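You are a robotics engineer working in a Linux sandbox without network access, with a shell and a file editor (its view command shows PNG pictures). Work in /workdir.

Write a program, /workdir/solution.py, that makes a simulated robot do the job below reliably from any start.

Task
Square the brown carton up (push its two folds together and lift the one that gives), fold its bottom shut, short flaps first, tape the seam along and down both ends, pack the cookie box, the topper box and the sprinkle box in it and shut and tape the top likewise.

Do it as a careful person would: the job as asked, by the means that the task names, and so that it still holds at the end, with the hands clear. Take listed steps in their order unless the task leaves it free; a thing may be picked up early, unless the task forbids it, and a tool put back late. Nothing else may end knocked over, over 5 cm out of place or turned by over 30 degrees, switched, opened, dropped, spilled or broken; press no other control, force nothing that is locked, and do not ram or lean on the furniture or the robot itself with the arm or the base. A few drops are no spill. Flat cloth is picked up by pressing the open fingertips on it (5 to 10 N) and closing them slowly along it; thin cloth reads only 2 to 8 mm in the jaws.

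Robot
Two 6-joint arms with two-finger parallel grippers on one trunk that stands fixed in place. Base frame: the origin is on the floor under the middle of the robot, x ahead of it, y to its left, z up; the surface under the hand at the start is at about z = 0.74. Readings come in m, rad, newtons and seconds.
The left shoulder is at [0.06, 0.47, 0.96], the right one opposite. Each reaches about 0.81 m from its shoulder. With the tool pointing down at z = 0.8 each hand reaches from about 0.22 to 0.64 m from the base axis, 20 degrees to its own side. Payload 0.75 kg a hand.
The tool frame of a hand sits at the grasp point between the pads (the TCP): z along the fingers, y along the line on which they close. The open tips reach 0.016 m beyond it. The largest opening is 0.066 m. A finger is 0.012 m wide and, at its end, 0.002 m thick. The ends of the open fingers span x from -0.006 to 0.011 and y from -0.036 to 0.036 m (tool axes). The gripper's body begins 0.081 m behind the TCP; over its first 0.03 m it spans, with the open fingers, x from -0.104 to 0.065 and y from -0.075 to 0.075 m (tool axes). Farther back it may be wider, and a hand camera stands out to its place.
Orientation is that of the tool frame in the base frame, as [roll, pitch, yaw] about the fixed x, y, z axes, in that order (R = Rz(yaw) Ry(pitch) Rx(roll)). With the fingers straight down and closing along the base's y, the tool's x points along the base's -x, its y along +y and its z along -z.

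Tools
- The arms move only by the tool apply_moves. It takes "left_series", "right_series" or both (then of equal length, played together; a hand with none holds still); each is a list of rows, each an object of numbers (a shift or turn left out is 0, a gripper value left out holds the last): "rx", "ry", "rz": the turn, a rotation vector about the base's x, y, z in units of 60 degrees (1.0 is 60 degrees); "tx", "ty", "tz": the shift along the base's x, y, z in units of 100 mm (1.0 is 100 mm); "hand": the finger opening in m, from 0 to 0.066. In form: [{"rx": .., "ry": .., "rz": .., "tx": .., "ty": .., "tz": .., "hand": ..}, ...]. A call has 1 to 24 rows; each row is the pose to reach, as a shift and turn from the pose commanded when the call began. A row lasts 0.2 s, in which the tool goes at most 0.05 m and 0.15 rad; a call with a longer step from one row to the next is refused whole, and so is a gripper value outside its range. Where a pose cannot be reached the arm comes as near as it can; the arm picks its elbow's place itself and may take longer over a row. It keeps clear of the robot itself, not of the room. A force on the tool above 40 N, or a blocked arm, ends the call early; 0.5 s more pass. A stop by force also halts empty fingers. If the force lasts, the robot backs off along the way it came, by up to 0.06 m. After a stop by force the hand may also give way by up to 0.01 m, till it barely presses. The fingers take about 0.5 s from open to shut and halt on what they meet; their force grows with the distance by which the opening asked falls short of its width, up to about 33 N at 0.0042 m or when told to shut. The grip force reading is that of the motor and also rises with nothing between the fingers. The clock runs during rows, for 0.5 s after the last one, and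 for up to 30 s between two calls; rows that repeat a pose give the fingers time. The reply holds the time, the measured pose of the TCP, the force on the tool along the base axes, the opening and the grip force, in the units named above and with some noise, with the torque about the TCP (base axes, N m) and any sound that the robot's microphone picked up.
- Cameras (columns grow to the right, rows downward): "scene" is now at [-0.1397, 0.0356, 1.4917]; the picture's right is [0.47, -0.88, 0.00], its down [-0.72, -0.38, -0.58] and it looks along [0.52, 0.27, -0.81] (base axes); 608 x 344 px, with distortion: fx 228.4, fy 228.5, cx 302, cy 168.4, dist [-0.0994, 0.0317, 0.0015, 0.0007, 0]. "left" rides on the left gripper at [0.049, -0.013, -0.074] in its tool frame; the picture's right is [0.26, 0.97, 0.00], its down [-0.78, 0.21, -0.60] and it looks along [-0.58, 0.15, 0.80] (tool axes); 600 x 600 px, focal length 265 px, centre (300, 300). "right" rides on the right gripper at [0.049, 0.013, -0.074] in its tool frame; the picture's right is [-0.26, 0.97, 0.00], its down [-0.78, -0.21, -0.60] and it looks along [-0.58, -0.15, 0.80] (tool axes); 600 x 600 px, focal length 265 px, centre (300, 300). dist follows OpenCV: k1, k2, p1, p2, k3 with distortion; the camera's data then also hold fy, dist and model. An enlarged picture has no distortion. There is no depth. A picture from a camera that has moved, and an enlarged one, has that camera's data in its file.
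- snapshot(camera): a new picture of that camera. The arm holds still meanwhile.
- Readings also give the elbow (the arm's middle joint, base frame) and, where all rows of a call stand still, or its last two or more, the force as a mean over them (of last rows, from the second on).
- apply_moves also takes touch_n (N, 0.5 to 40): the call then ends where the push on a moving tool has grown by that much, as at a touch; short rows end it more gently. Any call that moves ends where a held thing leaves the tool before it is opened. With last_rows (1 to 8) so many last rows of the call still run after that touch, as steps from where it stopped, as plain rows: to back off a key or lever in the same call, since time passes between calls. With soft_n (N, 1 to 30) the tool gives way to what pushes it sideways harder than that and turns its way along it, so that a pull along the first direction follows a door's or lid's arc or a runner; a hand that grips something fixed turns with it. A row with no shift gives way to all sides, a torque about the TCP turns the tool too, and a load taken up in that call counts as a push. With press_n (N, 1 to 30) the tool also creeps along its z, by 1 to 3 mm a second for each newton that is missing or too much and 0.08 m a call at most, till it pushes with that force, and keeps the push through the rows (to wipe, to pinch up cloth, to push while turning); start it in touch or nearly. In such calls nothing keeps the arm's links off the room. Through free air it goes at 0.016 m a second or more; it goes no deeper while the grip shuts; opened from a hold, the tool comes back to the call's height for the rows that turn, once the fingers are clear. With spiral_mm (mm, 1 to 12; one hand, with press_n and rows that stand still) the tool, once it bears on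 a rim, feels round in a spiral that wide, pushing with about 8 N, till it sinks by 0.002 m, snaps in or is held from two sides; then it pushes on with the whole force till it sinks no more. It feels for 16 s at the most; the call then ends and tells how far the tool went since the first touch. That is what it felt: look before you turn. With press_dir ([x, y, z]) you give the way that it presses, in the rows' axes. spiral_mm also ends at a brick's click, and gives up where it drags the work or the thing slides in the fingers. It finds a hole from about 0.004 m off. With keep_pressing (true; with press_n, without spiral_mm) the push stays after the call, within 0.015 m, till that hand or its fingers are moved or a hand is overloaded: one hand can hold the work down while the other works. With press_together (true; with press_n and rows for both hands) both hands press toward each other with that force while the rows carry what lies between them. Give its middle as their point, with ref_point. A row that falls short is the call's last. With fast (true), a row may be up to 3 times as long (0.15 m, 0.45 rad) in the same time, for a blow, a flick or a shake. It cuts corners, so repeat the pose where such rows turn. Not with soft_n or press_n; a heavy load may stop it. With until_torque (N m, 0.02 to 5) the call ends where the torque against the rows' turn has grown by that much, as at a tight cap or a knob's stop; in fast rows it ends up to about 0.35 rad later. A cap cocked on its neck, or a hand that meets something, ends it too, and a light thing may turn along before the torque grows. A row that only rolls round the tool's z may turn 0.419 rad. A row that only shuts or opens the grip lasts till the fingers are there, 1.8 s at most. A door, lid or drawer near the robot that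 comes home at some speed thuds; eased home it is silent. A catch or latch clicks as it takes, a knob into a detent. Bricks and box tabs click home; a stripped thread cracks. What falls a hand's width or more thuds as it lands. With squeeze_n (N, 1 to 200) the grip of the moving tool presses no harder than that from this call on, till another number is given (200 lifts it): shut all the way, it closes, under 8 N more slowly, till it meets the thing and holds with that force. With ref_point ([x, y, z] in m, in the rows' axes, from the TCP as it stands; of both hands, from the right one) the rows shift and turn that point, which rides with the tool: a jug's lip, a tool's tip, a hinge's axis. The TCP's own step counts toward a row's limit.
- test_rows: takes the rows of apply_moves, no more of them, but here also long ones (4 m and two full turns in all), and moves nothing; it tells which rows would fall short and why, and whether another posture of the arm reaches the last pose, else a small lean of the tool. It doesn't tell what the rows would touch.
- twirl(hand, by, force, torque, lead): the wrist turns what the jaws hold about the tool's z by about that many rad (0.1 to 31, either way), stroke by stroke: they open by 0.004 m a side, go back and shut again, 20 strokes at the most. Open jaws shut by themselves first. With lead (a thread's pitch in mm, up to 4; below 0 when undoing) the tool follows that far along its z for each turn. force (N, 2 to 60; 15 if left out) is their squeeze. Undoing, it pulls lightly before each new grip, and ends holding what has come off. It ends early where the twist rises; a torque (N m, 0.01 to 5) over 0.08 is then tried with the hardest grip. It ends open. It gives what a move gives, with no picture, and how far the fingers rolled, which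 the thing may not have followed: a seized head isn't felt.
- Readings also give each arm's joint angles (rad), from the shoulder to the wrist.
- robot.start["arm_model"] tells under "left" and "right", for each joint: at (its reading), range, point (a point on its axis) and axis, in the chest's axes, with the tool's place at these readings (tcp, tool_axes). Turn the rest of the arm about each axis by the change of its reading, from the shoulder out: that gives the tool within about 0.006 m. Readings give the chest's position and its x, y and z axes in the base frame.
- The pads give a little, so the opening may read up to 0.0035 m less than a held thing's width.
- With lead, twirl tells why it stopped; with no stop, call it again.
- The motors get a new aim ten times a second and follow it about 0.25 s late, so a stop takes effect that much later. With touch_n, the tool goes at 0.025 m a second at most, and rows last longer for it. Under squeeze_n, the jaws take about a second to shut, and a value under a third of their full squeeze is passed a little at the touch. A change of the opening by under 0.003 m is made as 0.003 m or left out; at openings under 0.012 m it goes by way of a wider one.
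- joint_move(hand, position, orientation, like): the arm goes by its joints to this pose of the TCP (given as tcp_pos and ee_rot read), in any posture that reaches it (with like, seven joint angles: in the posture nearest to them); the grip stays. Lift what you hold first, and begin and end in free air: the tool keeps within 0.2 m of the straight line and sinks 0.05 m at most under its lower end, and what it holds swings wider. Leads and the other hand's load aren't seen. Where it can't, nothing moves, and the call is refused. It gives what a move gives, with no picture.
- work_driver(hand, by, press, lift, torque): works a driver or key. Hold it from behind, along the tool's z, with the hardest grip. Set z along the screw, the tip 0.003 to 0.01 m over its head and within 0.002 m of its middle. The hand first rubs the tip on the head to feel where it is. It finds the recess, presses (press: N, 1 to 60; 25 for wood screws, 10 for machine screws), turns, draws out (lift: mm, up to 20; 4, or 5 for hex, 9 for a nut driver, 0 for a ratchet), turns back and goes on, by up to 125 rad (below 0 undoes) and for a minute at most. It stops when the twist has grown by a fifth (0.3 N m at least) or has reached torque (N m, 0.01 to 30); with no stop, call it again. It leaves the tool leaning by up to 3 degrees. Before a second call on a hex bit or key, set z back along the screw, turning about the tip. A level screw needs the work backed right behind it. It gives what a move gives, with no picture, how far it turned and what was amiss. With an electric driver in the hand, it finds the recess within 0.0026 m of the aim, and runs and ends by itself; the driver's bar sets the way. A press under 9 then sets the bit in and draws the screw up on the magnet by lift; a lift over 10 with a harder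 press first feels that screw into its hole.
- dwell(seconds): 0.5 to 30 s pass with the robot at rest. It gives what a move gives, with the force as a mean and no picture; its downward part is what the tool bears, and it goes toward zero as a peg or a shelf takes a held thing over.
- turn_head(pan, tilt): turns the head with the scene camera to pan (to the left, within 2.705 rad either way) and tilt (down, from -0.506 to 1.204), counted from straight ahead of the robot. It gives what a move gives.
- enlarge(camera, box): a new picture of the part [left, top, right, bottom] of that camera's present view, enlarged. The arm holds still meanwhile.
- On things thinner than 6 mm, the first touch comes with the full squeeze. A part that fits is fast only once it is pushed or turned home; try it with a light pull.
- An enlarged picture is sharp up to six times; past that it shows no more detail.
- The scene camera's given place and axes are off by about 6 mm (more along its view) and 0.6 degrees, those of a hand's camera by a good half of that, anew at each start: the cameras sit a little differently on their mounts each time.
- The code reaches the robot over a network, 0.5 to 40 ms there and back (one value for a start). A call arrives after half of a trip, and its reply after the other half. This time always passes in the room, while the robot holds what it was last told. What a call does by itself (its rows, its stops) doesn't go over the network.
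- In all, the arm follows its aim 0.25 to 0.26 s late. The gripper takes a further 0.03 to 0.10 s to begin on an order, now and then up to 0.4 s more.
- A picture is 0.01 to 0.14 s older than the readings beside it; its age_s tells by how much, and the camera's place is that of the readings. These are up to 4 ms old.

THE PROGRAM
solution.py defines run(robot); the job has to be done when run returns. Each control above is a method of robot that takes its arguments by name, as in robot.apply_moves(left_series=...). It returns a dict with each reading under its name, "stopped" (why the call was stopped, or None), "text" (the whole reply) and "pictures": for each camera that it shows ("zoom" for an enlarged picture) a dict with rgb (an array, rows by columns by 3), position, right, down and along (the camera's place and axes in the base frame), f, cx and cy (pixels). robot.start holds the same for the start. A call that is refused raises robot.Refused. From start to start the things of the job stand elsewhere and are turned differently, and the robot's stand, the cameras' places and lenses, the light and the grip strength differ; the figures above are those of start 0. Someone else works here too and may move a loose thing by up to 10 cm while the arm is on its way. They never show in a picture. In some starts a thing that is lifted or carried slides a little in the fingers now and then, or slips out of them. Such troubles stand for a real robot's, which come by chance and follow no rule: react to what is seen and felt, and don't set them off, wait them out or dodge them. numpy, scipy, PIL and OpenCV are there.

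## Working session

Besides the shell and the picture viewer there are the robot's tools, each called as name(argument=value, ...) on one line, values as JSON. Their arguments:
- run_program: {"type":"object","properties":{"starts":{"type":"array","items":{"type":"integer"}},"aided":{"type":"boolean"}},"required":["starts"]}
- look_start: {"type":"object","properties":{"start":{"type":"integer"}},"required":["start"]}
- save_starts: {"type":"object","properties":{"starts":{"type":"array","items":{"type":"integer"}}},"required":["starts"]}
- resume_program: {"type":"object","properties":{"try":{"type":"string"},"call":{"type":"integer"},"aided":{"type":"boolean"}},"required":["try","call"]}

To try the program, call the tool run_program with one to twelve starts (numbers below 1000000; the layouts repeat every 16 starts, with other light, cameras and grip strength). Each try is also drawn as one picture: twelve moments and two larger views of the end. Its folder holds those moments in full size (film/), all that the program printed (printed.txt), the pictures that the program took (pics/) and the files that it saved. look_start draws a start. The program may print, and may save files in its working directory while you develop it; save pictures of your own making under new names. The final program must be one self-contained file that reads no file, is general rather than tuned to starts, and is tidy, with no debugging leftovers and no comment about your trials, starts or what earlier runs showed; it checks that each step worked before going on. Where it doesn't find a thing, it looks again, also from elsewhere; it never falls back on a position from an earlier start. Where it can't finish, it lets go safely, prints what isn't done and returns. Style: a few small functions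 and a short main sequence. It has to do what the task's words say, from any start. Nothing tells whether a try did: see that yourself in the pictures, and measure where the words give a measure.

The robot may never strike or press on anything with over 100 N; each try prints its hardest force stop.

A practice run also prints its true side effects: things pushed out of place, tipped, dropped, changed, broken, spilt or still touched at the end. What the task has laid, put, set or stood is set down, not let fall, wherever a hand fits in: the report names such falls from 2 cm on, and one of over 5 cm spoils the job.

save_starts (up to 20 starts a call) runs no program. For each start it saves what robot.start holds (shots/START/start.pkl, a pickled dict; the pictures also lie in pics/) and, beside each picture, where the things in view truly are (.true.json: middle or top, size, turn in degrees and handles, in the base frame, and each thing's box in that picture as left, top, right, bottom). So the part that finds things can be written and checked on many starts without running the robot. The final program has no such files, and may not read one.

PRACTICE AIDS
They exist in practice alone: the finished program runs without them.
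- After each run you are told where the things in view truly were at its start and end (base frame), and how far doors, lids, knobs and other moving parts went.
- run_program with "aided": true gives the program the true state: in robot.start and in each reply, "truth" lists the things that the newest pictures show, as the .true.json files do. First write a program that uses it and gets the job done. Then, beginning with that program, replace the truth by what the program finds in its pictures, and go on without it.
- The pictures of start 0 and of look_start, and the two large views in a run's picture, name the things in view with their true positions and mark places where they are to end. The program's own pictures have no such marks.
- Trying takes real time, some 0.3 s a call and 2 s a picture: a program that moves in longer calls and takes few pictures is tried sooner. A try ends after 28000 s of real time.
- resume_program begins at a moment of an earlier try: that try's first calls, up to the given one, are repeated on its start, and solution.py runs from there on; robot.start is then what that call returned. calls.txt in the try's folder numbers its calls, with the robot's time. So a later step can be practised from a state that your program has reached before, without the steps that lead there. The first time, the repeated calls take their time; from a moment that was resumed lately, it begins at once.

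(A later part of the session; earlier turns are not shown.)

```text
truly, at the start (base frame, m): brown carton middle [0.444, 0.106, 0.742], turned -83.0 degrees; cookie box middle [0.398, 0.349, 0.759], turned 34.0 degrees; brown carton inside top [0.402, 0.101, 0.818], turned -83.0 degrees; topper box middle [0.6, 0.415, 0.757], turned 54.0 degrees; sprinkle box middle [0.659, -0.224, 0.758], turned 99.0 degrees; brown carton left bottom flap middle [0.357, 0.131, 0.748], turned to 0.0 degrees (shut 90.0, open 0.0); brown carton left wall middle [0.439, 0.141, 0.748], turned to 2.0 degrees (shut 90.0, open 0.0); brown carton back bottom flap middle [0.376, -0.053, 0.751], turned to 0.0 degrees (shut 90.0, open 0.0); brown carton front bottom flap middle [0.358, 0.095, 0.742], turned to 0.0 degrees (shut 90.0, open 0.0); brown carton left top flap middle [0.521, 0.151, 0.748], turned to 0.0 degrees (shut 90.0, open 0.0); brown carton back wall middle [0.462, -0.043, 0.751], turned to 178.0 degrees (shut 90.0, open 0.0); brown carton front top flap middle [0.529, 0.117, 0.742], turned to 0.0 degrees (shut 90.0, open 0.0); brown carton back top flap middle [0.548, -0.032, 0.751], turned to 0.0 degrees (shut 90.0, open 0.0); red tape gun middle [0.451, -0.331, 0.769], turned 11.0 degrees
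truly, at the end (base frame, m): brown carton middle [0.447, -0.101, 0.79], turned 134.0 degrees; cookie box middle [0.47, -0.009, 0.766], turned -136.0 degrees; topper box middle [0.518, -0.061, 0.763], turned -137.0 degrees; small dropper bottle middle [0.358, -0.529, 0.773], turned -115.0 degrees; red tape gun middle [0.452, -0.335, 0.769], turned 8.0 degrees; small dropper bottle middle [0.398, -0.571, 0.773], turned -90.0 degrees; small dropper bottle middle [0.358, -0.613, 0.773], turned -65.0 degrees; small dropper bottle middle [0.398, -0.655, 0.773], turned -115.0 degrees; small dropper bottle middle [0.358, -0.697, 0.773], turned -90.0 degrees; colour holder middle [0.468, -0.655, 0.753], turned -90.0 degrees; brown carton front top flap middle [0.474, -0.074, 0.838], turned to 89.6 degrees (shut 90.0, open 0.0); small dropper bottle middle [0.398, -0.739, 0.773], turned -65.0 degrees; brown carton left top flap middle [0.554, -0.101, 0.834], turned to 90.8 degrees (shut 90.0, open 0.0)
truly, parts that move: brown carton left bottom flap turns from 90 (shut) to 0 (open) degrees: 0 at the start, -0.2 to 155.6 on the way, 89.7 at the end; brown carton left wall turns from 90 (shut) to 0 (open) degrees: 2 at the start, 2 to 135 on the way, 90.6 at the end; brown carton back bottom flap turns from 90 (shut) to 0 (open) degrees: 0 at the start, 0 to 90.6 on the way, 90 at the end; brown carton front bottom flap turns from 90 (shut) to 0 (open) degrees: 0 at the start, -1 to 90.5 on the way, 90 at the end; brown carton left top flap turns from 90 (shut) to 0 (open) degrees: 0 at the start, 0 to 151.1 on the way, 90.8 at the end; brown carton back wall turns from 90 (shut) to 0 (open) degrees: 178 at the start, 45 to 178 on the way, 89.4 at the end; brown carton front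 top flap turns from 90 (shut) to 0 (open) degrees: 0 at the start, -92.3 to 90.4 on the way, 89.6 at the end; brown carton back top flap turns from 90 (shut) to 0 (open) degrees: 0 at the start, -80.9 to 90.3 on the way, 89.5 at the end
stop before end call 369 rt 2286

start 50: the program ran to its end; ended at 1055 s after 562 calls; force stops 1, the hardest at 40 N; side effects: none; picture: runs/071_start50/film.png
truly, at the start (base frame, m): brown carton middle [0.452, 0.147, 0.742], turned -96.0 degrees; cookie box middle [0.42, 0.376, 0.759], turned -104.0 degrees; brown carton inside top [0.41, 0.152, 0.818], turned -96.0 degrees; topper box middle [0.707, 0.406, 0.757], turned 91.0 degrees; sprinkle box middle [0.695, -0.283, 0.758], turned 101.0 degrees; brown carton back bottom flap middle [0.35, 0.007, 0.751], turned to 0.0 degrees (shut 90.0, open 0.0); brown carton back wall middle [0.436, -0.002, 0.751], turned to 178.0 degrees (shut 90.0, open 0.0); brown carton back top flap middle [0.521, -0.011, 0.751], turned to 0.0 degrees (shut 90.0, open 0.0); brown carton left bottom flap middle [0.374, 0.191, 0.748], turned to 0.0 degrees (shut 90.0, open 0.0); brown carton front bottom flap middle [0.366, 0.156, 0.742], turned to 0.0 degrees (shut 90.0, open 0.0); brown carton left wall middle [0.456, 0.182, 0.748], turned to 2.0 degrees (shut 90.0, open 0.0); red tape gun middle [0.448, -0.285, 0.769], turned 10.0 degrees; brown carton front top flap middle [0.538, 0.138, 0.742], turned to 0.0 degrees (shut 90.0, open 0.0); brown carton left top flap middle [0.538, 0.173, 0.748], turned to 0.0 degrees (shut 90.0, open 0.0)
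truly, at the end (base frame, m): brown carton middle [0.305, -0.069, 0.79], turned 138.0 degrees; cookie box middle [0.325, 0.03, 0.766], turned 48.0 degrees; brown carton inside top [0.357, -0.012, 0.748], turned 138.0 degrees; topper box middle [0.374, -0.022, 0.763], turned 47.0 degrees; sprinkle box middle [0.33, 0.019, 0.803], turned 48.0 degrees; small dropper bottle middle [0.358, -0.529, 0.773], turned -115.0 degrees; small dropper bottle middle [0.398, -0.571, 0.773], turned -90.0 degrees; red tape gun middle [0.453, -0.293, 0.769], turned 8.0 degrees; small dropper bottle middle [0.358, -0.613, 0.773], turned -65.0 degrees; brown carton front top flap middle [0.287, -0.089, 0.864], turned to -46.4 degrees (shut 90.0, open 0.0); brown carton right top flap middle [0.276, 0.062, 0.872], turned to 1.2 degrees (shut 90.0, open 0.0); small dropper bottle middle [0.398, -0.655, 0.773], turned -115.0 degrees; brown carton left top flap middle [0.437, -0.085, 0.872], turned to 6.7 degrees (shut 90.0, open 0.0); brown carton back top flap middle [0.428, 0.064, 0.865], turned to -45.3 degrees (shut 90.0, open 0.0); small dropper bottle middle [0.358, -0.697, 0.773], turned -90.0 degrees; colour holder middle [0.468, -0.655, 0.753], turned -90.0 degrees
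truly, parts that move: brown carton back bottom flap turns from 90 (shut) to 0 (open) degrees: 0 at the start, 0 to 90.6 on the way, 90 at the end; brown carton back wall turns from 90 (shut) to 0 (open) degrees: 178 at the start, 45 to 178 on the way, 89.3 at the end; brown carton back top flap turns from 90 (shut) to 0 (open) degrees: 0 at the start, -83.1 to 3 on the way, -45.3 at the end; brown carton left bottom flap turns from 90 (shut) to 0 (open) degrees: 0 at the start, -2.5 to 154 on the way, 89.7 at the end; brown carton front bottom flap turns from 90 (shut) to 0 (open) degrees: 0 at the start, -0.7 to 90.5 on the way, 90 at the end; brown carton left wall turns from 90 (shut) to 0 (open) degrees: 2 at the start, 2 to 135 on the way, 90.7 at the end; brown carton front top flap turns from 90 (shut) to 0 (open) degrees: 0 at the start, -95.7 to 3.6 on the way, -46.4 at the end; brown carton left top flap turns from 90 (shut) to 0 (open) degrees: 0 at the start, 0 to 6.7 on the way, 6.7 at the end
Trouble: a hand does not reach its place
Trouble: a hand does not reach its place
Trouble: a hand does not reach its place
Trouble: a hand does not reach its place
Trouble: a hand does not reach its place
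FAILED shut2 Trouble('gave up') ['g:13'] rt 3161

start 51: the program ran to its end; ended at 695 s after 374 calls; force stops 0; side effects: none; picture: runs/071_start51/film.png
truly, at the start (base frame, m): brown carton middle [0.387, 0.044, 0.742], turned -95.0 degrees; cookie box middle [0.31, 0.327, 0.759], turned -99.0 degrees; brown carton inside top [0.345, 0.048, 0.818], turned -95.0 degrees; topper box middle [0.507, 0.229, 0.757], turned 64.0 degrees; sprinkle box middle [0.57, -0.108, 0.758], turned 128.0 degrees; brown carton back bottom flap middle [0.288, -0.098, 0.751], turned to 0.0 degrees (shut 90.0, open 0.0); brown carton front bottom flap middle [0.301, 0.052, 0.742], turned to 0.0 degrees (shut 90.0, open 0.0); brown carton left bottom flap middle [0.308, 0.086, 0.748], turned to 0.0 degrees (shut 90.0, open 0.0); brown carton back wall middle [0.374, -0.105, 0.751], turned to 178.0 degrees (shut 90.0, open 0.0); brown carton left wall middle [0.39, 0.079, 0.748], turned to 2.0 degrees (shut 90.0, open 0.0); brown carton back top flap middle [0.46, -0.113, 0.751], turned to 0.0 degrees (shut 90.0, open 0.0); brown carton left top flap middle [0.473, 0.072, 0.748], turned to 0.0 degrees (shut 90.0, open 0.0); brown carton front top flap middle [0.473, 0.037, 0.742], turned to 0.0 degrees (shut 90.0, open 0.0); red tape gun middle [0.42, -0.284, 0.769], turned -1.0 degrees; carton leaflet middle [0.74, 0.124, 0.873], turned -91.0 degrees
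truly, at the end (base frame, m): brown carton middle [0.448, -0.1, 0.79], turned 130.0 degrees; cookie box middle [0.478, -0.007, 0.766], turned -140.0 degrees; topper box middle [0.521, -0.063, 0.763], turned -140.0 degrees; small dropper bottle middle [0.308, -0.529, 0.773], turned -115.0 degrees; small dropper bottle middle [0.348, -0.571, 0.773], turned -90.0 degrees; red tape gun middle [0.421, -0.294, 0.769], turned -2.0 degrees; small dropper bottle middle [0.308, -0.613, 0.773], turned -65.0 degrees; small dropper bottle middle [0.348, -0.655, 0.773], turned -115.0 degrees; small dropper bottle middle [0.308, -0.697, 0.773], turned -90.0 degrees; colour holder middle [0.418, -0.655, 0.753], turned -90.0 degrees; brown carton front top flap middle [0.477, -0.075, 0.838], turned to 90.2 degrees (shut 90.0, open 0.0); small dropper bottle middle [0.348, -0.739, 0.773], turned -65.0 degrees; brown carton left top flap middle [0.554, -0.107, 0.833], turned to 91.3 degrees (shut 90.0, open 0.0)
truly, parts that move: brown carton back bottom flap turns from 90 (shut) to 0 (open) degrees: 0 at the start, -0.1 to 90.6 on the way, 90 at the end; brown carton front bottom flap turns from 90 (shut) to 0 (open) degrees: 0 at the start, -0.4 to 90.4 on the way, 90 at the end; brown carton left bottom flap turns from 90 (shut) to 0 (open) degrees: 0 at the start, -0.3 to 155.5 on the way, 89.7 at the end; brown carton back wall turns from 90 (shut) to 0 (open) degrees: 178 at the start, 45 to 178 on the way, 90.2 at the end; brown carton left wall turns from 90 (shut) to 0 (open) degrees: 2 at the start, 2 to 135 on the way, 89.8 at the end; brown carton back top flap turns from 90 (shut) to 0 (open) degrees: 0 at the start, -80.7 to 90.3 on the way, 90.3 at the end; brown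 carton left top flap turns from 90 (shut) to 0 (open) degrees: 0 at the start, 0 to 151.9 on the way, 91.3 at the end; brown carton front top flap turns from 90 (shut) to 0 (open) degrees: 0 at the start, -94.4 to 90.5 on the way, 90.2 at the end
stop before end call 374 rt 2392

start 52: the program ran to its end; ended at 795 s after 429 calls; force stops 0; side effects: none; picture: runs/071_start52/film.png
truly, at the start (base frame, m): brown carton middle [0.365, 0.117, 0.742], turned -62.0 degrees; cookie box middle [0.338, 0.438, 0.759], turned -24.0 degrees; brown carton inside top [0.328, 0.097, 0.818], turned -62.0 degrees; topper box middle [0.596, 0.213, 0.757], turned -17.0 degrees; sprinkle box middle [0.576, -0.162, 0.758], turned 57.0 degrees; brown carton back bottom flap middle [0.36, -0.056, 0.751], turned to 0.0 degrees (shut 90.0, open 0.0); brown carton back wall middle [0.436, -0.015, 0.751], turned to 178.0 degrees (shut 90.0, open 0.0); brown carton front bottom flap middle [0.289, 0.076, 0.742], turned to 0.0 degrees (shut 90.0, open 0.0); brown carton left bottom flap middle [0.276, 0.109, 0.748], turned to 0.0 degrees (shut 90.0, open 0.0); brown carton back top flap middle [0.512, 0.026, 0.751], turned to 0.0 degrees (shut 90.0, open 0.0); brown carton left wall middle [0.348, 0.148, 0.748], turned to 2.0 degrees (shut 90.0, open 0.0); brown carton front top flap middle [0.441, 0.158, 0.742], turned to 0.0 degrees (shut 90.0, open 0.0); brown carton left top flap middle [0.421, 0.187, 0.748], turned to 0.0 degrees (shut 90.0, open 0.0); red tape gun middle [0.43, -0.326, 0.769], turned 14.0 degrees
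truly, at the end (base frame, m): brown carton middle [0.454, -0.105, 0.79], turned 133.0 degrees; cookie box middle [0.473, -0.013, 0.766], turned -138.0 degrees; topper box middle [0.518, -0.067, 0.762], turned -138.0 degrees; small dropper bottle middle [0.308, -0.529, 0.773], turned -115.0 degrees; small dropper bottle middle [0.348, -0.571, 0.773], turned -90.0 degrees; red tape gun middle [0.435, -0.331, 0.769], turned 13.0 degrees; small dropper bottle middle [0.308, -0.613, 0.773], turned -65.0 degrees; small dropper bottle middle [0.348, -0.655, 0.773], turned -115.0 degrees; colour holder middle [0.418, -0.655, 0.753], turned -90.0 degrees; small dropper bottle middle [0.308, -0.697, 0.773], turned -90.0 degrees; brown carton front top flap middle [0.482, -0.079, 0.838], turned to 90.2 degrees (shut 90.0, open 0.0); small dropper bottle middle [0.348, -0.739, 0.773], turned -65.0 degrees; brown carton left top flap middle [0.56, -0.107, 0.834], turned to 90.9 degrees (shut 90.0, open 0.0)
truly, parts that move: brown carton back bottom flap turns from 90 (shut) to 0 (open) degrees: 0 at the start, 0 to 90.5 on the way, 90 at the end; brown carton back wall turns from 90 (shut) to 0 (open) degrees: 178 at the start, 45 to 178 on the way, 90.5 at the end; brown carton front bottom flap turns from 90 (shut) to 0 (open) degrees: 0 at the start, -1.7 to 90.5 on the way, 90 at the end; brown carton left bottom flap turns from 90 (shut) to 0 (open) degrees: 0 at the start, -2.4 to 154.8 on the way, 89.7 at the end; brown carton back top flap turns from 90 (shut) to 0 (open) degrees: 0 at the start, -80.6 to 90.3 on the way, 90.3 at the end; brown carton left wall turns from 90 (shut) to 0 (open) degrees: 2 at the start, 2 to 135 on the way, 89.5 at the end; brown carton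 front top flap turns from 90 (shut) to 0 (open) degrees: 0 at the start, -92.7 to 90.3 on the way, 90.2 at the end; brown carton left top flap turns from 90 (shut) to 0 (open) degrees: 0 at the start, 0 to 151.3 on the way, 90.9 at the end
Trouble: a hand does not reach its place
Trouble: a hand does not reach its place
Trouble: a hand does not reach its place
Trouble: a hand does not reach its place
stop before end call 429 rt 2630

start 53: the program ran to its end; ended at 645 s after 370 calls; force stops 0; side effects: none; picture: runs/071_start53/film.png
truly, at the start (base frame, m): brown carton middle [0.426, 0.137, 0.742], turned -83.0 degrees; cookie box middle [0.296, 0.398, 0.759], turned -134.0 degrees; brown carton inside top [0.384, 0.132, 0.818], turned -83.0 degrees; topper box middle [0.541, 0.36, 0.757], turned -118.0 degrees; sprinkle box middle [0.625, -0.099, 0.758], turned 102.0 degrees; brown carton left wall middle [0.422, 0.172, 0.748], turned to 2.0 degrees (shut 90.0, open 0.0); brown carton left top flap middle [0.504, 0.182, 0.748], turned to 0.0 degrees (shut 90.0, open 0.0); brown carton back bottom flap middle [0.359, -0.023, 0.751], turned to 0.0 degrees (shut 90.0, open 0.0); brown carton left bottom flap middle [0.34, 0.162, 0.748], turned to 0.0 degrees (shut 90.0, open 0.0); brown carton front top flap middle [0.512, 0.147, 0.742], turned to 0.0 degrees (shut 90.0, open 0.0); brown carton back wall middle [0.444, -0.012, 0.751], turned to 178.0 degrees (shut 90.0, open 0.0); brown carton front bottom flap middle [0.34, 0.126, 0.742], turned to 0.0 degrees (shut 90.0, open 0.0); brown carton back top flap middle [0.53, -0.002, 0.751], turned to 0.0 degrees (shut 90.0, open 0.0)
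truly, at the end (base frame, m): brown carton middle [0.442, -0.097, 0.79], turned 134.0 degrees; cookie box middle [0.462, -0.004, 0.766], turned 45.0 degrees; topper box middle [0.512, -0.057, 0.763], turned 42.0 degrees; small dropper bottle middle [0.308, -0.529, 0.773], turned -115.0 degrees; small dropper bottle middle [0.348, -0.571, 0.773], turned -90.0 degrees; small dropper bottle middle [0.308, -0.613, 0.773], turned -65.0 degrees; red tape gun middle [0.466, -0.33, 0.769], turned 2.0 degrees; small dropper bottle middle [0.348, -0.655, 0.773], turned -115.0 degrees; small dropper bottle middle [0.308, -0.697, 0.773], turned -90.0 degrees; colour holder middle [0.418, -0.655, 0.753], turned -90.0 degrees; brown carton front top flap middle [0.469, -0.071, 0.838], turned to 90.2 degrees (shut 90.0, open 0.0); small dropper bottle middle [0.348, -0.739, 0.773], turned -65.0 degrees; brown carton left top flap middle [0.55, -0.098, 0.834], turned to 90.5 degrees (shut 90.0, open 0.0)
truly, parts that move: brown carton left wall turns from 90 (shut) to 0 (open) degrees: 2 at the start, 2 to 135 on the way, 91.3 at the end; brown carton left top flap turns from 90 (shut) to 0 (open) degrees: 0 at the start, -0.4 to 150.5 on the way, 90.5 at the end; brown carton back bottom flap turns from 90 (shut) to 0 (open) degrees: 0 at the start, 0 to 90.5 on the way, 90 at the end; brown carton left bottom flap turns from 90 (shut) to 0 (open) degrees: 0 at the start, -2.8 to 154.3 on the way, 89.7 at the end; brown carton front top flap turns from 90 (shut) to 0 (open) degrees: 0 at the start, -90.7 to 90.4 on the way, 90.2 at the end; brown carton back wall turns from 90 (shut) to 0 (open) degrees: 178 at the start, 45 to 178 on the way, 88.7 at the end; brown carton front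 bottom flap turns from 90 (shut) to 0 (open) degrees: 0 at the start, -1.3 to 90.4 on the way, 90 at the end; brown carton back top flap turns from 90 (shut) to 0 (open) degrees: 0 at the start, -81.5 to 90.3 on the way, 90.3 at the end
stop before end call 370 rt 2263

start 54: the program ran to its end; ended at 715 s after 419 calls; force stops 0; side effects: none; picture: runs/071_start54/film.png
truly, at the start (base frame, m): brown carton middle [0.464, 0.069, 0.742], turned -98.0 degrees; cookie box middle [0.72, 0.322, 0.759], turned -143.0 degrees; brown carton inside top [0.422, 0.075, 0.818], turned -98.0 degrees; topper box middle [0.686, 0.15, 0.757], turned 50.0 degrees; sprinkle box middle [0.633, -0.189, 0.758], turned 139.0 degrees; brown carton left bottom flap middle [0.387, 0.115, 0.748], turned to 0.0 degrees (shut 90.0, open 0.0); brown carton left wall middle [0.468, 0.104, 0.748], turned to 2.0 degrees (shut 90.0, open 0.0); brown carton front bottom flap middle [0.378, 0.081, 0.742], turned to 0.0 degrees (shut 90.0, open 0.0); brown carton left top flap middle [0.55, 0.093, 0.748], turned to 0.0 degrees (shut 90.0, open 0.0); brown carton front top flap middle [0.549, 0.058, 0.742], turned to 0.0 degrees (shut 90.0, open 0.0); brown carton back bottom flap middle [0.358, -0.067, 0.751], turned to 0.0 degrees (shut 90.0, open 0.0); brown carton back wall middle [0.443, -0.079, 0.751], turned to 178.0 degrees (shut 90.0, open 0.0); brown carton back top flap middle [0.529, -0.091, 0.751], turned to 0.0 degrees (shut 90.0, open 0.0)
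truly, at the end (base frame, m): brown carton middle [0.436, -0.102, 0.79], turned 133.0 degrees; cookie box middle [0.463, -0.009, 0.766], turned 43.0 degrees; brown carton inside top [0.493, -0.05, 0.748], turned 133.0 degrees; topper box middle [0.509, -0.064, 0.763], turned -138.0 degrees; small dropper bottle middle [0.408, -0.529, 0.773], turned -115.0 degrees; small dropper bottle middle [0.448, -0.571, 0.773], turned -90.0 degrees; small dropper bottle middle [0.408, -0.613, 0.773], turned -65.0 degrees; red tape gun middle [0.551, -0.336, 0.769], turned 9.0 degrees; small dropper bottle middle [0.448, -0.655, 0.773], turned -115.0 degrees; small dropper bottle middle [0.408, -0.697, 0.773], turned -90.0 degrees; brown carton front top flap middle [0.464, -0.076, 0.838], turned to 90.1 degrees (shut 90.0, open 0.0); brown carton left top flap middle [0.544, -0.104, 0.834], turned to 90.9 degrees (shut 90.0, open 0.0); colour holder middle [0.518, -0.655, 0.753], turned -90.0 degrees
truly, parts that move: brown carton left bottom flap turns from 90 (shut) to 0 (open) degrees: 0 at the start, 0 to 155.4 on the way, 89.7 at the end; brown carton left wall turns from 90 (shut) to 0 (open) degrees: 2 at the start, 2 to 135 on the way, 91 at the end; brown carton front bottom flap turns from 90 (shut) to 0 (open) degrees: 0 at the start, -1 to 90.5 on the way, 90 at the end; brown carton left top flap turns from 90 (shut) to 0 (open) degrees: 0 at the start, 0 to 151.2 on the way, 90.9 at the end; brown carton front top flap turns from 90 (shut) to 0 (open) degrees: 0 at the start, -91.9 to 90.4 on the way, 90.1 at the end; brown carton back bottom flap turns from 90 (shut) to 0 (open) degrees: 0 at the start, 0 to 90.6 on the way, 90 at the end; brown carton back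 wall turns from 90 (shut) to 0 (open) degrees: 178 at the start, 45 to 178 on the way, 89 at the end; brown carton back top flap turns from 90 (shut) to 0 (open) degrees: 0 at the start, -81.7 to 90.3 on the way, 90.3 at the end
Trouble: stopped in row 4 (left hand): the held thing left the tool; the commanded pose is now the measured on
Trouble: a finger meets the top of the topper box
stop before end call 419 rt 2432
```

```bash
cd /workdir; for s in 24 42 13 39 29 44 47 50 51 52 53 54; do echo "--$s"; grep "tape@\|Not done" runs/071_start$s/log.txt | awk '{ $1="";$2=""; print }' | python -c "
import sys,re
L=[l.strip() for l in sys.stdin]
o=[]
for l in L:
    v=list(map(int,re.findall(r'-?\d+',l)))
    o.append(l if not v else str(min(v)) if min(v)>4 else 'BARE'+str(v if len(v)<6 else [i for i,x in enumerate(v) if x<=4]))
print(' '.join(o))"; done; grep -n "near edge\|sighted.* 86\]" runs/071_start{24,42,13,39}/log.txt | cut -c11-150
```

```text
--24
9 14 BARE[10, 10, 8, -1] 9 14 8 11 14 BARE[12, 12, 3, 1] 11 14 10
--42
11 BARE[6, 7, 8, 9] BARE[14, 13, 10, 0] 11 16 13 11 16 10
--13
10 16 BARE[18, 18, 13, -1] 8 16 BARE[18, 17, 11, -2] 8 16 BARE[18, 17, 8, -1] 8 16 BARE[18, 17, 11, -1] the tape does not look whole on the near end
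--39
10 14 9 9 14 11
--29
10 15 16 11 16 10
--44
11 15 13 12 15 10
--47
10 15 13 12 16 10
--50
10 14 BARE[10, 12, 4, -1] 10 15 BARE[9, 10, 4, -1] 10 15 BARE[10, 10, 3, -2] 10 14 BARE[10, 10, 1, -2] the tape does not look whole on the near end
--51
12 15 12 12 16 10
--52
10 15 15 12 15 11
--53
9 14 10 10 14 10
--54
11 16 12 12 16 10
tart24/log.txt:88:[144] sighted [-90 80 86] true[-78 -12 77] cant[3 1] lag[0 1 3] sh[3 -11 0]+4 Tq0.40 w21.8 c[7 -1 0]-0 snap g[-37 2 -4] 
tart24/log.txt:90:[153] near edge [-125 43 86] true[-125 -7 30] cant[0 1] lag[-1 3 6] sh[-8 6 0]+0 Tq0.54 w22.4 c[7 -1 0]-0 g[-38 -1 -2] 
tart24/log.txt:112:[190] sighted [-90 80 86] true[-90 8 82] cant[5 -1] lag[2 -2 -2] sh[0 0 0]+0 Tq0.28 w21.9 c[6 -1 0]-0 g[-47 1 -4] 
tart24/log.txt:114:[199] near edge [-125 43 86] true[-125 -9 33] cant[-1 1] lag[-1 2 8] sh[-1 -7 0]-0 Tq0.53 w22.3 c[6 -1 0]-0 rip g[-47 0 -
tart24/log.txt:225:[382] sighted [-90 80 86] true[-89 -2 84] cant[7 -1] lag[1 -3 -4] sh[-5 -16 0]-2 Tq0.42 w21.8 c[4 -2 0]0 snap g[-39 1 -6]
tart24/log.txt:227:[391] near edge [-125 43 86] true[-124 -10 32] cant[0 0] lag[-2 1 4] sh[-9 -15 0]+3 Tq0.67 w22.6 c[4 -3 0]-0 g[-40 -2 -3]
tart24/log.txt:247:[424] sighted [-90 80 86] true[-85 12 86] cant[6 -1] lag[2 -3 -5] sh[0 0 0]+0 Tq0.30 w21.9 c[4 -3 0]0 g[-44 1 -5] 
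tart24/log.txt:249:[433] near edge [-125 43 86] true[-126 -10 37] cant[0 0] lag[0 1 1] sh[-2 -6 0]-1 Tq0.49 w22.4 c[4 -3 0]0 rip g[-46 -2 -2
tart42/log.txt:99:[172] sighted [-90 80 86] true[-82 -14 71] cant[4 0] lag[0 3 8] sh[-2 -17 0]+2 Tq0.41 w21.8 c[2 -4 0]-0 snap g[-40 2 -4] 
tart42/log.txt:101:[181] near edge [-125 43 86] true[-125 6 29] cant[2 1] lag[-1 3 10] sh[-9 2 0]+2 Tq0.56 w22.1 c[3 -4 0]-0 g[-40 1 -3] 
tart42/log.txt:136:[239] sighted [-90 80 86] true[-86 -7 78] cant[4 0] lag[-2 3 2] sh[-1 -4 0]+0 Tq0.39 w22.1 c[3 -5 0]0 snap g[-45 2 -3] 
tart42/log.txt:138:[248] near edge [-125 43 86] true[-125 -2 36] cant[0 1] lag[-1 4 5] sh[-3 0 0]+2 Tq0.53 w22.4 c[3 -5 0]0 g[-46 1 -1] 
tart42/log.txt:248:[439] sighted [-90 80 86] true[-93 -3 87] cant[6 -1] lag[1 -6 -5] sh[-8 -16 0]-3 Tq0.35 w21.8 c[2 -5 0]-0 snap g[-41 1 -5
tart42/log.txt:250:[448] near edge [-125 43 86] true[-125 -2 36] cant[4 0] lag[-1 1 3] sh[-6 -7 0]-3 Tq0.62 w22.4 c[2 -5 0]-0 rip g[-41 -2 -
tart13/log.txt:80:[141] sighted [-90 80 86] true[-69 -12 66] cant[3 1] lag[-2 3 5] sh[4 -11 0]-1 Tq0.41 w21.8 c[0 -1 0]0 snap g[-39 1 -7] 
tart13/log.txt:82:[150] near edge [-125 43 86] true[-123 -5 23] cant[-2 1] lag[-1 3 8] sh[-10 13 0]+1 Tq0.60 w22.1 c[0 -1 0]0 g[-40 1 -3] 
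tart13/log.txt:103:[186] sighted [-90 80 86] true[-89 0 76] cant[3 0] lag[3 0 -2] sh[0 0 0]+0 Tq0.32 w21.8 c[2 -2 0]1 g[-48 1 -6] 
tart13/log.txt:105:[195] near edge [-125 43 86] true[-124 1 25] cant[0 1] lag[-1 4 7] sh[1 8 0]+3 Tq0.52 w22.1 c[3 -2 0]1 rip g[-48 -1 -4] 
tart13/log.txt:125:[230] sighted [-90 80 86] true[-89 2 74] cant[3 0] lag[2 -3 0] sh[0 0 0]+0 Tq0.31 w21.8 c[1 -2 0]1 g[-48 1 -5] 
tart13/log.txt:127:[239] near edge [-125 43 86] true[-124 1 24] cant[0 1] lag[-1 0 8] sh[0 7 0]+0 Tq0.48 w22.1 c[2 -2 0]1 g[-49 -1 -3] 
tart13/log.txt:147:[274] sighted [-90 80 86] true[-91 4 74] cant[3 0] lag[4 -1 0] sh[0 0 0]+0 Tq0.35 w21.8 c[2 -2 0]1 g[-49 1 -3] 
tart13/log.txt:149:[283] near edge [-125 43 86] true[-124 2 26] cant[0 1] lag[-1 1 7] sh[1 6 0]-1 Tq0.51 w22.1 c[2 -2 0]1 g[-50 -1 -1] 
tart39/log.txt:87:[152] sighted [-90 80 86] true[-76 5 72] cant[-1 1] lag[-2 2 0] sh[-6 18 0]+4 Tq0.42 w20.3 c[8 -8 0]0 snap g[-22 9 -4] 
tart39/log.txt:89:[161] near edge [-125 43 86] true[-126 6 30] cant[0 1] lag[-1 3 4] sh[-21 20 0]-2 Tq0.69 w20.3 c[9 -8 0]0 rip g[-22 8 -3] 
tart39/log.txt:208:[346] sighted [-90 80 86] true[-80 8 77] cant[-2 0] lag[2 -4 -5] sh[-7 20 0]-2 Tq0.40 w19.8 c[6 -9 0]-0 snap g[-20 9 -2] 
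tart39/log.txt:210:[355] near edge [-125 43 86] true[-126 13 30] cant[3 1] lag[0 2 5] sh[-24 24 0]-2 Tq0.61 w19.8 c[6 -9 0]-0 rip g[-21 9 -2
tart39/log.txt:231:[387] sighted [-90 80 86] true[-64 -13 79] cant[-1 0] lag[0 -2 -6] sh[0 0 0]+0 Tq0.34 w20.8 c[7 -10 0]0 g[-23 9 -1] 
tart39/log.txt:235:[396] near edge [-125 43 86] true[-125 4 31] cant[-2 1] lag[0 2 3] sh[-19 16 0]-2 Tq0.71 w20.8 c[7 -11 0]0 rip g[-22 9 1]
```

```bash
cd /workdir; sed -n '/^== cookie/,$p' runs/071_start13/log.txt | grep -v "upright:" | cut -c1-170 | head -30; for s in 39 52 50; do echo "-- $s"; sed -n '/^== shut2/,/^== slide/p' runs/071_start$s/log.txt | cut -c1-230 | grep -v "upright:\|half shut:" | head -22; done
```

```text
== cookie call 342 t=619 rt=2169
 see[343] carton upright [373 22] -23 skew0 fl-46,-53 q0.95 err[-1 0]-0.6
 see[346] cookie@left [528 417]-9 q0.70 err[-4 -3]0.1
 see[346] cookie@left [528 417]-9 q0.70 err[-4 -3]0.1
[348 628s] astride: Bt-45 Bw90 l[0 -2 -9]w66 coo[4.1 -4.7 35.5] 
Trouble: a finger meets the top of the cookie box
[348 628s] trouble: Bt-45 Bw90 l[0 -2 -9]w66 
 see[355] carton upright [373 21] -22 skew-0 fl-46,-53 q0.95 err[-1 0]-0.3
 see[358] inside@left 0.000
 see[363] cookie@left [528 417]-9 q0.71 err[-3 -3]0.3
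 see[363] cookie@left [528 417]-9 q0.71 err[-3 -3]0.3
[365 652s] astride: Bt-45 Bw90 l[-1 -1 -9]w66 coo[3.3 -3.9 35.5] 
Trouble: a finger meets the top of the cookie box
[365 652s] trouble: Bt-45 Bw90 l[-1 -1 -9]w66 
 see[372] carton upright [373 21] -23 skew0 fl-46,-53 q0.96 err[-1 0]-0.4
 see[375] inside@left 0.000
 see[380] cookie@left [529 417]-9 q0.70 err[-3 -3]0.2
 see[380] cookie@left [529 417]-9 q0.70 err[-3 -3]0.5
[382 676s] astride: Bt-45 Bw90 l[-1 0 -9]w66 coo[4.1 -2.7 35.5] 
Trouble: a finger meets the top of the cookie box
[382 676s] trouble: Bt-45 Bw90 l[-1 0 -9]w66 
 see[389] carton upright [373 21] -22 skew0 fl-48,-53 q0.96 err[-1 -1]-0.3
 see[392] inside@left 0.000
 see[397] cookie@left [529 417]-9 q0.71 err[-2 -3]0.1
 see[397] cookie@left [529 417]-9 q0.71 err[-2 -3]0.1
[399 700s] astride: Bt-45 Bw90 l[-2 0 -8]w66 coo[2.9 -2.9 35.3] 
Trouble: a finger meets the top of the cookie box
[399 700s] trouble: Bt-45 Bw90 l[-2 0 -8]w66 
 see[406] carton upright [372 22] -23 skew0 fl-47,-53 q0.96 err[-1 0]-0.5
 see[409] inside@left 0.000
-- 39
== shut2 call 274 t=488 rt=1617
 see[275] carton upright [378 25] -20 skew0 fl-44,-56 q0.92 err[-7 5]-0.0
[277 508s] short shut: Bb90 Bt-50 Bw90 fb90 ft-56 lb90 lt94 lw90 rb90 rt88 rw90 c=[385 20 790] y-20 t0 l[2 5 -5]w0 r[-16 10 -9]w0 
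[280 519s] far tucked: Bb90 Bt-54 Bw90 fb90 ft-56 lb90 lt151 lw90 rb90 rt99 rw90 c=[390 22 790] y-18 t0 l[4 2 1]w0 r[3 -9 -5]w0 
[281 520s] far free: Bb90 Bt-54 Bw90 fb90 ft-56 lb90 lt91 lw90 rb90 rt99 rw90 c=[390 22 790] y-18 t0 l[4 1 1]w0 r[-2 -3 -9]w0 coo[-56 6 -24] top[15 1 -27] spr[-34 -2 13] 
[283 526s] right shut: Bb90 Bt-53 Bw90 fb90 ft90 lb90 lt91 lw90 rb90 rt99 rw90 c=[391 23 790] y-18 t0 l[3 3 2]w0 r[-1 -2 -6]w0 
[286 534s] left shut: Bb90 Bt90 Bw90 fb90 ft90 lb90 lt91 lw90 rb90 rt90 rw90 c=[392 27 790] y-17 t0 l[1 0 2]w0 r[-2 -5 -6]w0 
[287 536s] slid: Bb90 Bt90 Bw90 fb90 ft90 lb90 lt91 lw90 rb90 rt90 rw90 c=[392 27 790] y-17 t0 l[1 0 2]w0 r[13 -12 -6]w0 
[291 542s] held: Bb90 Bt90 Bw90 fb90 ft90 lb90 lt91 lw90 rb90 rt90 rw90 c=[394 28 790] y-18 t0 l[-5 -6 -1]w60 
== slide call 291 t=542 rt=1792
-- 52
== shut2 call 264 t=462 rt=1476
 see[265] carton upright [357 20] -18 skew-0 fl-48,-50 q0.92 err[-5 -2]-0.7
  ?? 268 right limit [ 1.006  0.162  2.338  3.088  0.224 -1.529] [ 0.293 -0.098  0.877]
  !! 268 None {'right hand out of reach, approached as far as the arm can': 'row 3 (row 3: joint 4 at its end (1 is at the shoulder); short by 0.014 m and 0.122 rad)'}
  !! 269 None {'right hand out of reach, approached as far as the arm can': 'row 1 (row 1: joint 4 at its end (1 is at the shoulder); short by 0.022 m and 0.122 rad)'}
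Trouble: a hand does not reach its place
[269 476s] trouble: Bb90 Bt-44 Bw90 fb90 ft-51 lb90 lt1 lw90 rb90 rw90 c=[354 11 790] y-29 t0 r[0 0 0]w2 
  ?? 273 right sing [ 1.01   0.078  2.33  -0.022 -0.154  1.594] [ 0.293 -0.098  0.905]
  ?? 275 right sing [ 1.01  -0.071  2.253  0.047  0.072  1.526] [ 0.293 -0.098  0.965]
 see[277] carton upright [349 6] -31 skew0 fl-46,-40 q0.90 err[-4 -1]-0.8
  ?? 278 right sing [1.015 0.02  2.259 0.082 0.172 1.472] [ 0.28  -0.111  0.91 ]
  ?? 279 right sing [1.016 0.147 2.206 0.133 0.099 1.422] [ 0.291 -0.092  0.883]
  ?? 280 right sing [ 1.054  0.139  2.213 -0.469  0.112  2.099] [ 0.287 -0.092  0.884]
 see[284] carton upright [349 -4] -44 skew-0 fl-43,-40 q0.89 err[-4 1]-0.8
displaced
 see[285] carton upright [349 -4] -43 skew-0 fl-41,-41 q0.89 err[-4 1]-0.7
  ?? 288 right sing [ 1.093  0.142  2.222 -0.96   0.134  2.656] [ 0.282 -0.089  0.883]
  !! 288 None {'right hand out of reach, approached as far as the arm can': "row 2 (row 2: the arm can't take that pose from this posture; short by 0.009 m and 0.035 rad)"}
  ?? 289 right sing [0.936 0.174 2.173 0.953 0.167 0.464] [ 0.306 -0.09   0.883]
  !! 289 None {'right hand out of reach, approached as far as the arm can': "row 1 (row 1: the arm can't take that pose from this posture; short by 0.017 m and 0.087 rad)"}
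Trouble: a hand does not reach its place
[289 535s] trouble: Bb90 Bt-44 Bw90 fb90 ft-42 lb90 lt1 lw90 rb90 rw90 c=[367 5 794] y-33 t2 r[0 0 0]w2 
-- 50
== shut2 call 506 t=923 rt=2848
 see[507] carton upright [357 -10] -42 skew0 fl-43,-49 q0.87 err[0 3]0.4
  !! 508 None {'right hand out of reach, approached as far as the arm can': 'row 9 (row 9: joint 6 at its end (1 is at the shoulder); short by 0.012 m and 0.052 rad)'}
  !! 509 None {'right hand out of reach, approached as far as the arm can': 'row 1 (row 1: joint 6 at its end (1 is at the shoulder); short by 0.041 m and 0.0 rad)'}
Trouble: a hand does not reach its place
[509 941s] trouble: Bb90 Bt-45 Bw89 fb90 ft-46 lb90 lt7 lw91 rb90 rt1 rw91 c=[358 -12 790] y-42 t0 r[0 0 0]w45 
 see[518] carton upright [357 -9] -42 skew-0 fl-42,-49 q0.87 err[-1 3]0.3
  !! 519 None {'right hand out of reach, approached as far as the arm can': 'row 9 (row 9: joint 6 at its end (1 is at the shoulder); short by 0.013 m and 0.052 rad)'}
  !! 520 None {'right hand out of reach, approached as far as the arm can': 'row 1 (row 1: joint 6 at its end (1 is at the shoulder); short by 0.041 m and 0.0 rad)'}
Trouble: a hand does not reach its place
[520 968s] trouble: Bb90 Bt-45 Bw89 fb90 ft-46 lb90 lt7 lw91 rb90 rt1 rw91 c=[358 -12 790] y-42 t0 r[0 0 0]w45 
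 see[529] carton upright [357 -9] -42 skew0 fl-41,-49 q0.87 err[-1 3]0.3
  !! 530 None {'right hand out of reach, approached as far as the arm can': 'row 9 (row 9: joint 6 at its end (1 is at the shoulder); short by 0.012 m and 0.052 rad)'}
  !! 531 None {'right hand out of reach, approached as far as the arm can': 'row 1 (row 1: joint 6 at its end (1 is at the shoulder); short by 0.04 m and 0.0 rad)'}
Trouble: a hand does not reach its place
[531 994s] trouble: Bb90 Bt-45 Bw89 fb90 ft-46 lb90 lt7 lw91 rb90 rt1 rw91 c=[358 -12 790] y-42 t0 r[0 0 0]w45 
 see[540] carton upright [357 -9] -42 skew0 fl-41,-49 q0.87 err[-1 3]0.3
  !! 541 None {'right hand out of reach, approached as far as the arm can': 'row 9 (row 9: joint 6 at its end (1 is at the shoulder); short by 0.012 m and 0.052 rad)'}
  !! 542 None {'right hand out of reach, approached as far as the arm can': 'row 1 (row 1: joint 6 at its end (1 is at the shoulder); short by 0.039 m and 0.0 rad)'}
Trouble: a hand does not reach its place
[542 1020s] trouble: Bb90 Bt-45 Bw89 fb90 ft-46 lb90 lt7 lw91 rb90 rt1 rw91 c=[358 -12 790] y-42 t0 r[0 0 0]w45 
 see[551] carton upright [357 -9] -42 skew0 fl-41,-49 q0.87 err[-1 3]0.3
```

```bash
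cd /workdir; grep -n "gun \|reared\|Trouble\|out of reach\|sighted\|roller" runs/071_start39/log.txt | cut -c1-200 | sed -n 1,40p; grep -n -B3 -A3 "stopped\|force" runs/071_start50/log.txt | cut -c1-200 | head -20;  sed -n '/^== topper/,/^== sprinkle/p' runs/071_start54/log.txt | grep -v "upright:" | cut -c1-150
```

```text
3: see[17] gun [540 -260]25 q0.91 err[0 12]-2.3
64: see[108] gun [542 -261]25 q0.94 err[2 11]-2.2
65: see[112] gun [541 -261]24 q0.95 err[1 10]-2.5
66:[114 203s] gun gripped: Bb90 Bt-1 Bw88 fb89 ft2 lb94 lw92 rb93 rw92 c=[388 3 864] y-28 t0 l[6 6 -1]w60 r[0 2 0]w20 
67:[115 206s] reared: Bb90 Bt-1 Bw88 fb89 ft2 lb94 lw92 rb93 rw92 c=[388 3 864] y-28 t0 l[6 6 -1]w60 r[-2 4 2]w20 
68: see[122] roller err[-14 -8] -2 -2 q0.72
69:[122] sighted [85 62 -35] true[84 -54 60] cant[1 2] lag[-2 1 -5] sh[0 0 13]-45 Tq0.55 w20.3 c[10 -6 0]-0 g[-46 -15 -12] 
73: see[136] roller err[-7 -6] -1 -2 q0.68
74:[136] sighted [85 62 0] true[95 9 62] cant[0 2] lag[-3 0 -3] sh[6 20 18]+0 Tq0.20 w20.3 c[11 -7 0]-0 g[-35 -15 -10] 
86: see[152] roller err[-7 0] -1 -2 q0.82
87:[152] sighted [-90 80 86] true[-76 5 72] cant[-1 1] lag[-2 2 0] sh[-6 18 0]+4 Tq0.42 w20.3 c[8 -8 0]0 snap g[-22 9 -4] 
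103:== gun call 183 t=312 rt=1117
104: see[184] gun [542 -262]22 q0.94 err[0 11]-1.0
184: see[302] gun [542 -261]22 q0.94 err[1 11]-1.3
185: see[306] gun [541 -262]22 q0.95 err[0 11]-1.3
186:[308 571s] gun gripped: Bb90 Bt90 Bw90 fb90 ft90 lt91 lw90 rb90 rt90 rw90 c=[509 -52 790] y-48 t0 l[2 -1 0]w60 r[2 0 -1]w21 
187:[309 574s] reared: Bb90 Bt90 Bw90 fb90 ft90 lt91 lw90 rb90 rt90 rw90 c=[509 -52 790] y-48 t0 l[2 -1 0]w60 r[-1 2 1]w20 
188: see[316] roller err[-13 -14] -4 -7 q0.73
189:[316] sighted [85 62 -35] true[86 -54 61] cant[0 1] lag[-4 -4 -3] sh[0 0 13]-45 Tq0.22 w20.5 c[9 -10 0]1 g[-46 -15 -11] 
194: see[330] roller err[-8 -8] -1 -6 q0.70
195:[330] sighted [85 62 0] true[90 12 62] cant[-1 3] lag[2 0 -3] sh[6 25 17]+0 Tq0.22 w20.5 c[10 -9 0]0 g[-35 -16 -8] 
207: see[346] roller err[0 -6] 1 -8 q0.70
208:[346] sighted [-90 80 86] true[-80 8 77] cant[-2 0] lag[2 -4 -5] sh[-7 20 0]-2 Tq0.40 w19.8 c[6 -9 0]-0 snap g[-20 9 -2] 
216:  !! 360 None {'right hand out of reach, approached as far as the arm can': 'row 1 (row 1: the arm would meet the other arm; short by 0.003 m and 0.0 rad)'}
217:  !! 361 None {'right hand out of reach, approached as far as the arm can': 'row 1 (row 1: the arm would meet the other arm; short by 0.016 m and 0.017 rad)'}
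218:Trouble: a hand does not reach its place
220:  !! 362 None {'right hand out of reach, approached as far as the arm can': 'row 1 (row 1: the arm would meet the other arm; short by 0.048 m and 0.052 rad)'}
221:Trouble: a hand does not reach its place
226: see[376] gun [544 -262]24 q0.94 err[1 10]-0.5
227: see[380] gun [544 -263]23 q0.95 err[0 10]-2.2
228:[382 687s] gun gripped: Bb90 Bt90 Bw90 fb90 ft90 lb90 lt91 lw90 c=[511 -54 790] y-48 t0 r[-1 2 -1]w21 
229:[383 690s] reared: Bb90 Bt90 Bw90 fb90 ft90 lb90 lt91 lw90 rb90 rt90 c=[511 -54 790] y-48 t0 r[0 4 3]w21 
230: see[387] roller err[-9 3] -2 -1 q0.72
231:[387] sighted [-90 80 86] true[-64 -13 79] cant[-1 0] lag[0 -2 -6] sh[0 0 0]+0 Tq0.34 w20.8 c[7 -10 0]0 g[-23 9 -1] 
251: see[417] gun [543 -262]23 q0.94 err[1 11]-1.0
32-  ?? 44 left sing [0.795 0.355 2.286 0.    0.152 0.   ] [0.321 0.204 0.77 ]
33- see[46] flat [416 63]-0 q0.99 err[2 2]0.9
34- see[46] topper [628 414]90 q0.85 err[9 -8]-0.1
35:  !! 48 stopped in row 3 (left hand): the force on the tool passed its limit at 40 N (the readings are from after the stop); the {}
36:Trouble: stopped in row 3 (left hand): the force on the tool passed its limit at 40 N (the readings are from after the stop); the commanded pose is now the measured one
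37-[48 74s] trouble: Bw178 lw2 c=[414 62 748] y-3 t90 l[0 0 0]w0 r[0 0 0]w0 
38- see[54] topper [628 414]90 q0.85 err[9 -8]-0.1
39-[59 88s] edge: Bw178 lw2 c=[415 64 748] y-1 t90 l[-1 2 0]w0 r[0 -5 -3]w0 up 10.0 11.5 out -2.3 -4.7
== topper call 228 t=397 rt=1362
 see[229] carton upright [393 22] -20 skew0 fl-46,-51 q0.98 err[5 3]0.1
 see[230] topper [515 343]71 q0.96 err[8 -6]-0.8
 see[232] topper@left [508 338]72 q0.82 err[2 -1]0.3
[234 404s] astride: Bb90 Bt-45 Bw89 lb91 lt1 lw91 rb90 rw91 c=[389 18 790] y-20 t0 l[1 0 0]w66 top[1.2 -0.2 25.1] 
[236 408s] gripped: Bb90 Bt-45 Bw89 lb91 lt1 lw91 rb90 rw91 c=[389 18 790] y-20 t0 l[1 1 1]w49 top[1.2 1.3 13.3] 
  !! 237 stopped in row 4 (left hand): the held thing left the tool; the commanded pose is now the measured one {}
Trouble: stopped in row 4 (left hand): the held thing left the tool; the commanded pose is now the measured one
[237 410s] trouble: Bb90 Bt-45 Bw89 lb91 lt1 rb90 rt1 rw91 c=[389 18 790] y-20 t0 l[0 0 0]w21 
 see[244] carton upright [393 22] -20 skew0 fl-44,-52 q0.98 err[4 4]0.2
 see[247] inside@left 0.001
 see[250] topper [516 342]72 q0.96 err[9 -6]-0.4
 see[252] topper@left [509 338]72 q0.78 err[3 -12]0.5
[254 434s] astride: Bb90 Bt-45 Bw89 lb91 lt1 lw91 rb90 rw91 c=[389 18 790] y-20 t0 l[-1 1 -10]w66 
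Trouble: a finger meets the top of the topper box
[254 434s] trouble: Bb90 Bt-45 Bw89 lb91 lt1 lw91 rb90 rw91 c=[389 18 790] y-20 t0 l[-1 1 -10]w66 
 see[261] carton upright [394 22] -19 skew-0 fl-45,-51 q0.98 err[5 3]0.4
 see[264] inside@left 0.000
 see[267] topper [465 352]71 q0.97 err[8 -5]-1.4
 see[269] topper@left [459 348]72 q0.77 err[2 0]-0.1
 see[269] topper@left [458 348]72 q0.76 err[2 0]-0.2
[271 459s] astride: Bb90 Bt-45 Bw89 lb91 lw91 rb90 rt1 rw91 c=[389 18 790] y-20 t0 l[0 2 1]w66 top[0.1 0.2 24.2] 
[273 464s] gripped: Bb90 Bt-45 Bw89 lb91 lw91 rb90 rt1 rw91 c=[389 18 790] y-20 t0 l[1 1 2]w49 top[0.4 2.6 11.6] 
[275 472s] over: Bb90 Bt-45 Bw89 fb90 ft-51 lb91 lt1 lw91 rb90 rt1 rw91 c=[389 18 790] y-20 t0 l[-2 0 0]w49 coo[-48 6 -24] top[4 15 95] 
[277 475s] set down: Bb90 Bt-45 Bw89 fb90 ft-51 lb91 lt1 lw91 rb90 rt1 rw91 c=[389 18 790] y-20 t0 l[0 0 0]w49 coo[-48 6 -24] top[21 2 -23] 
 see[281] inside@left 0.052
== sprinkle call 283 t=483 rt=1564
```

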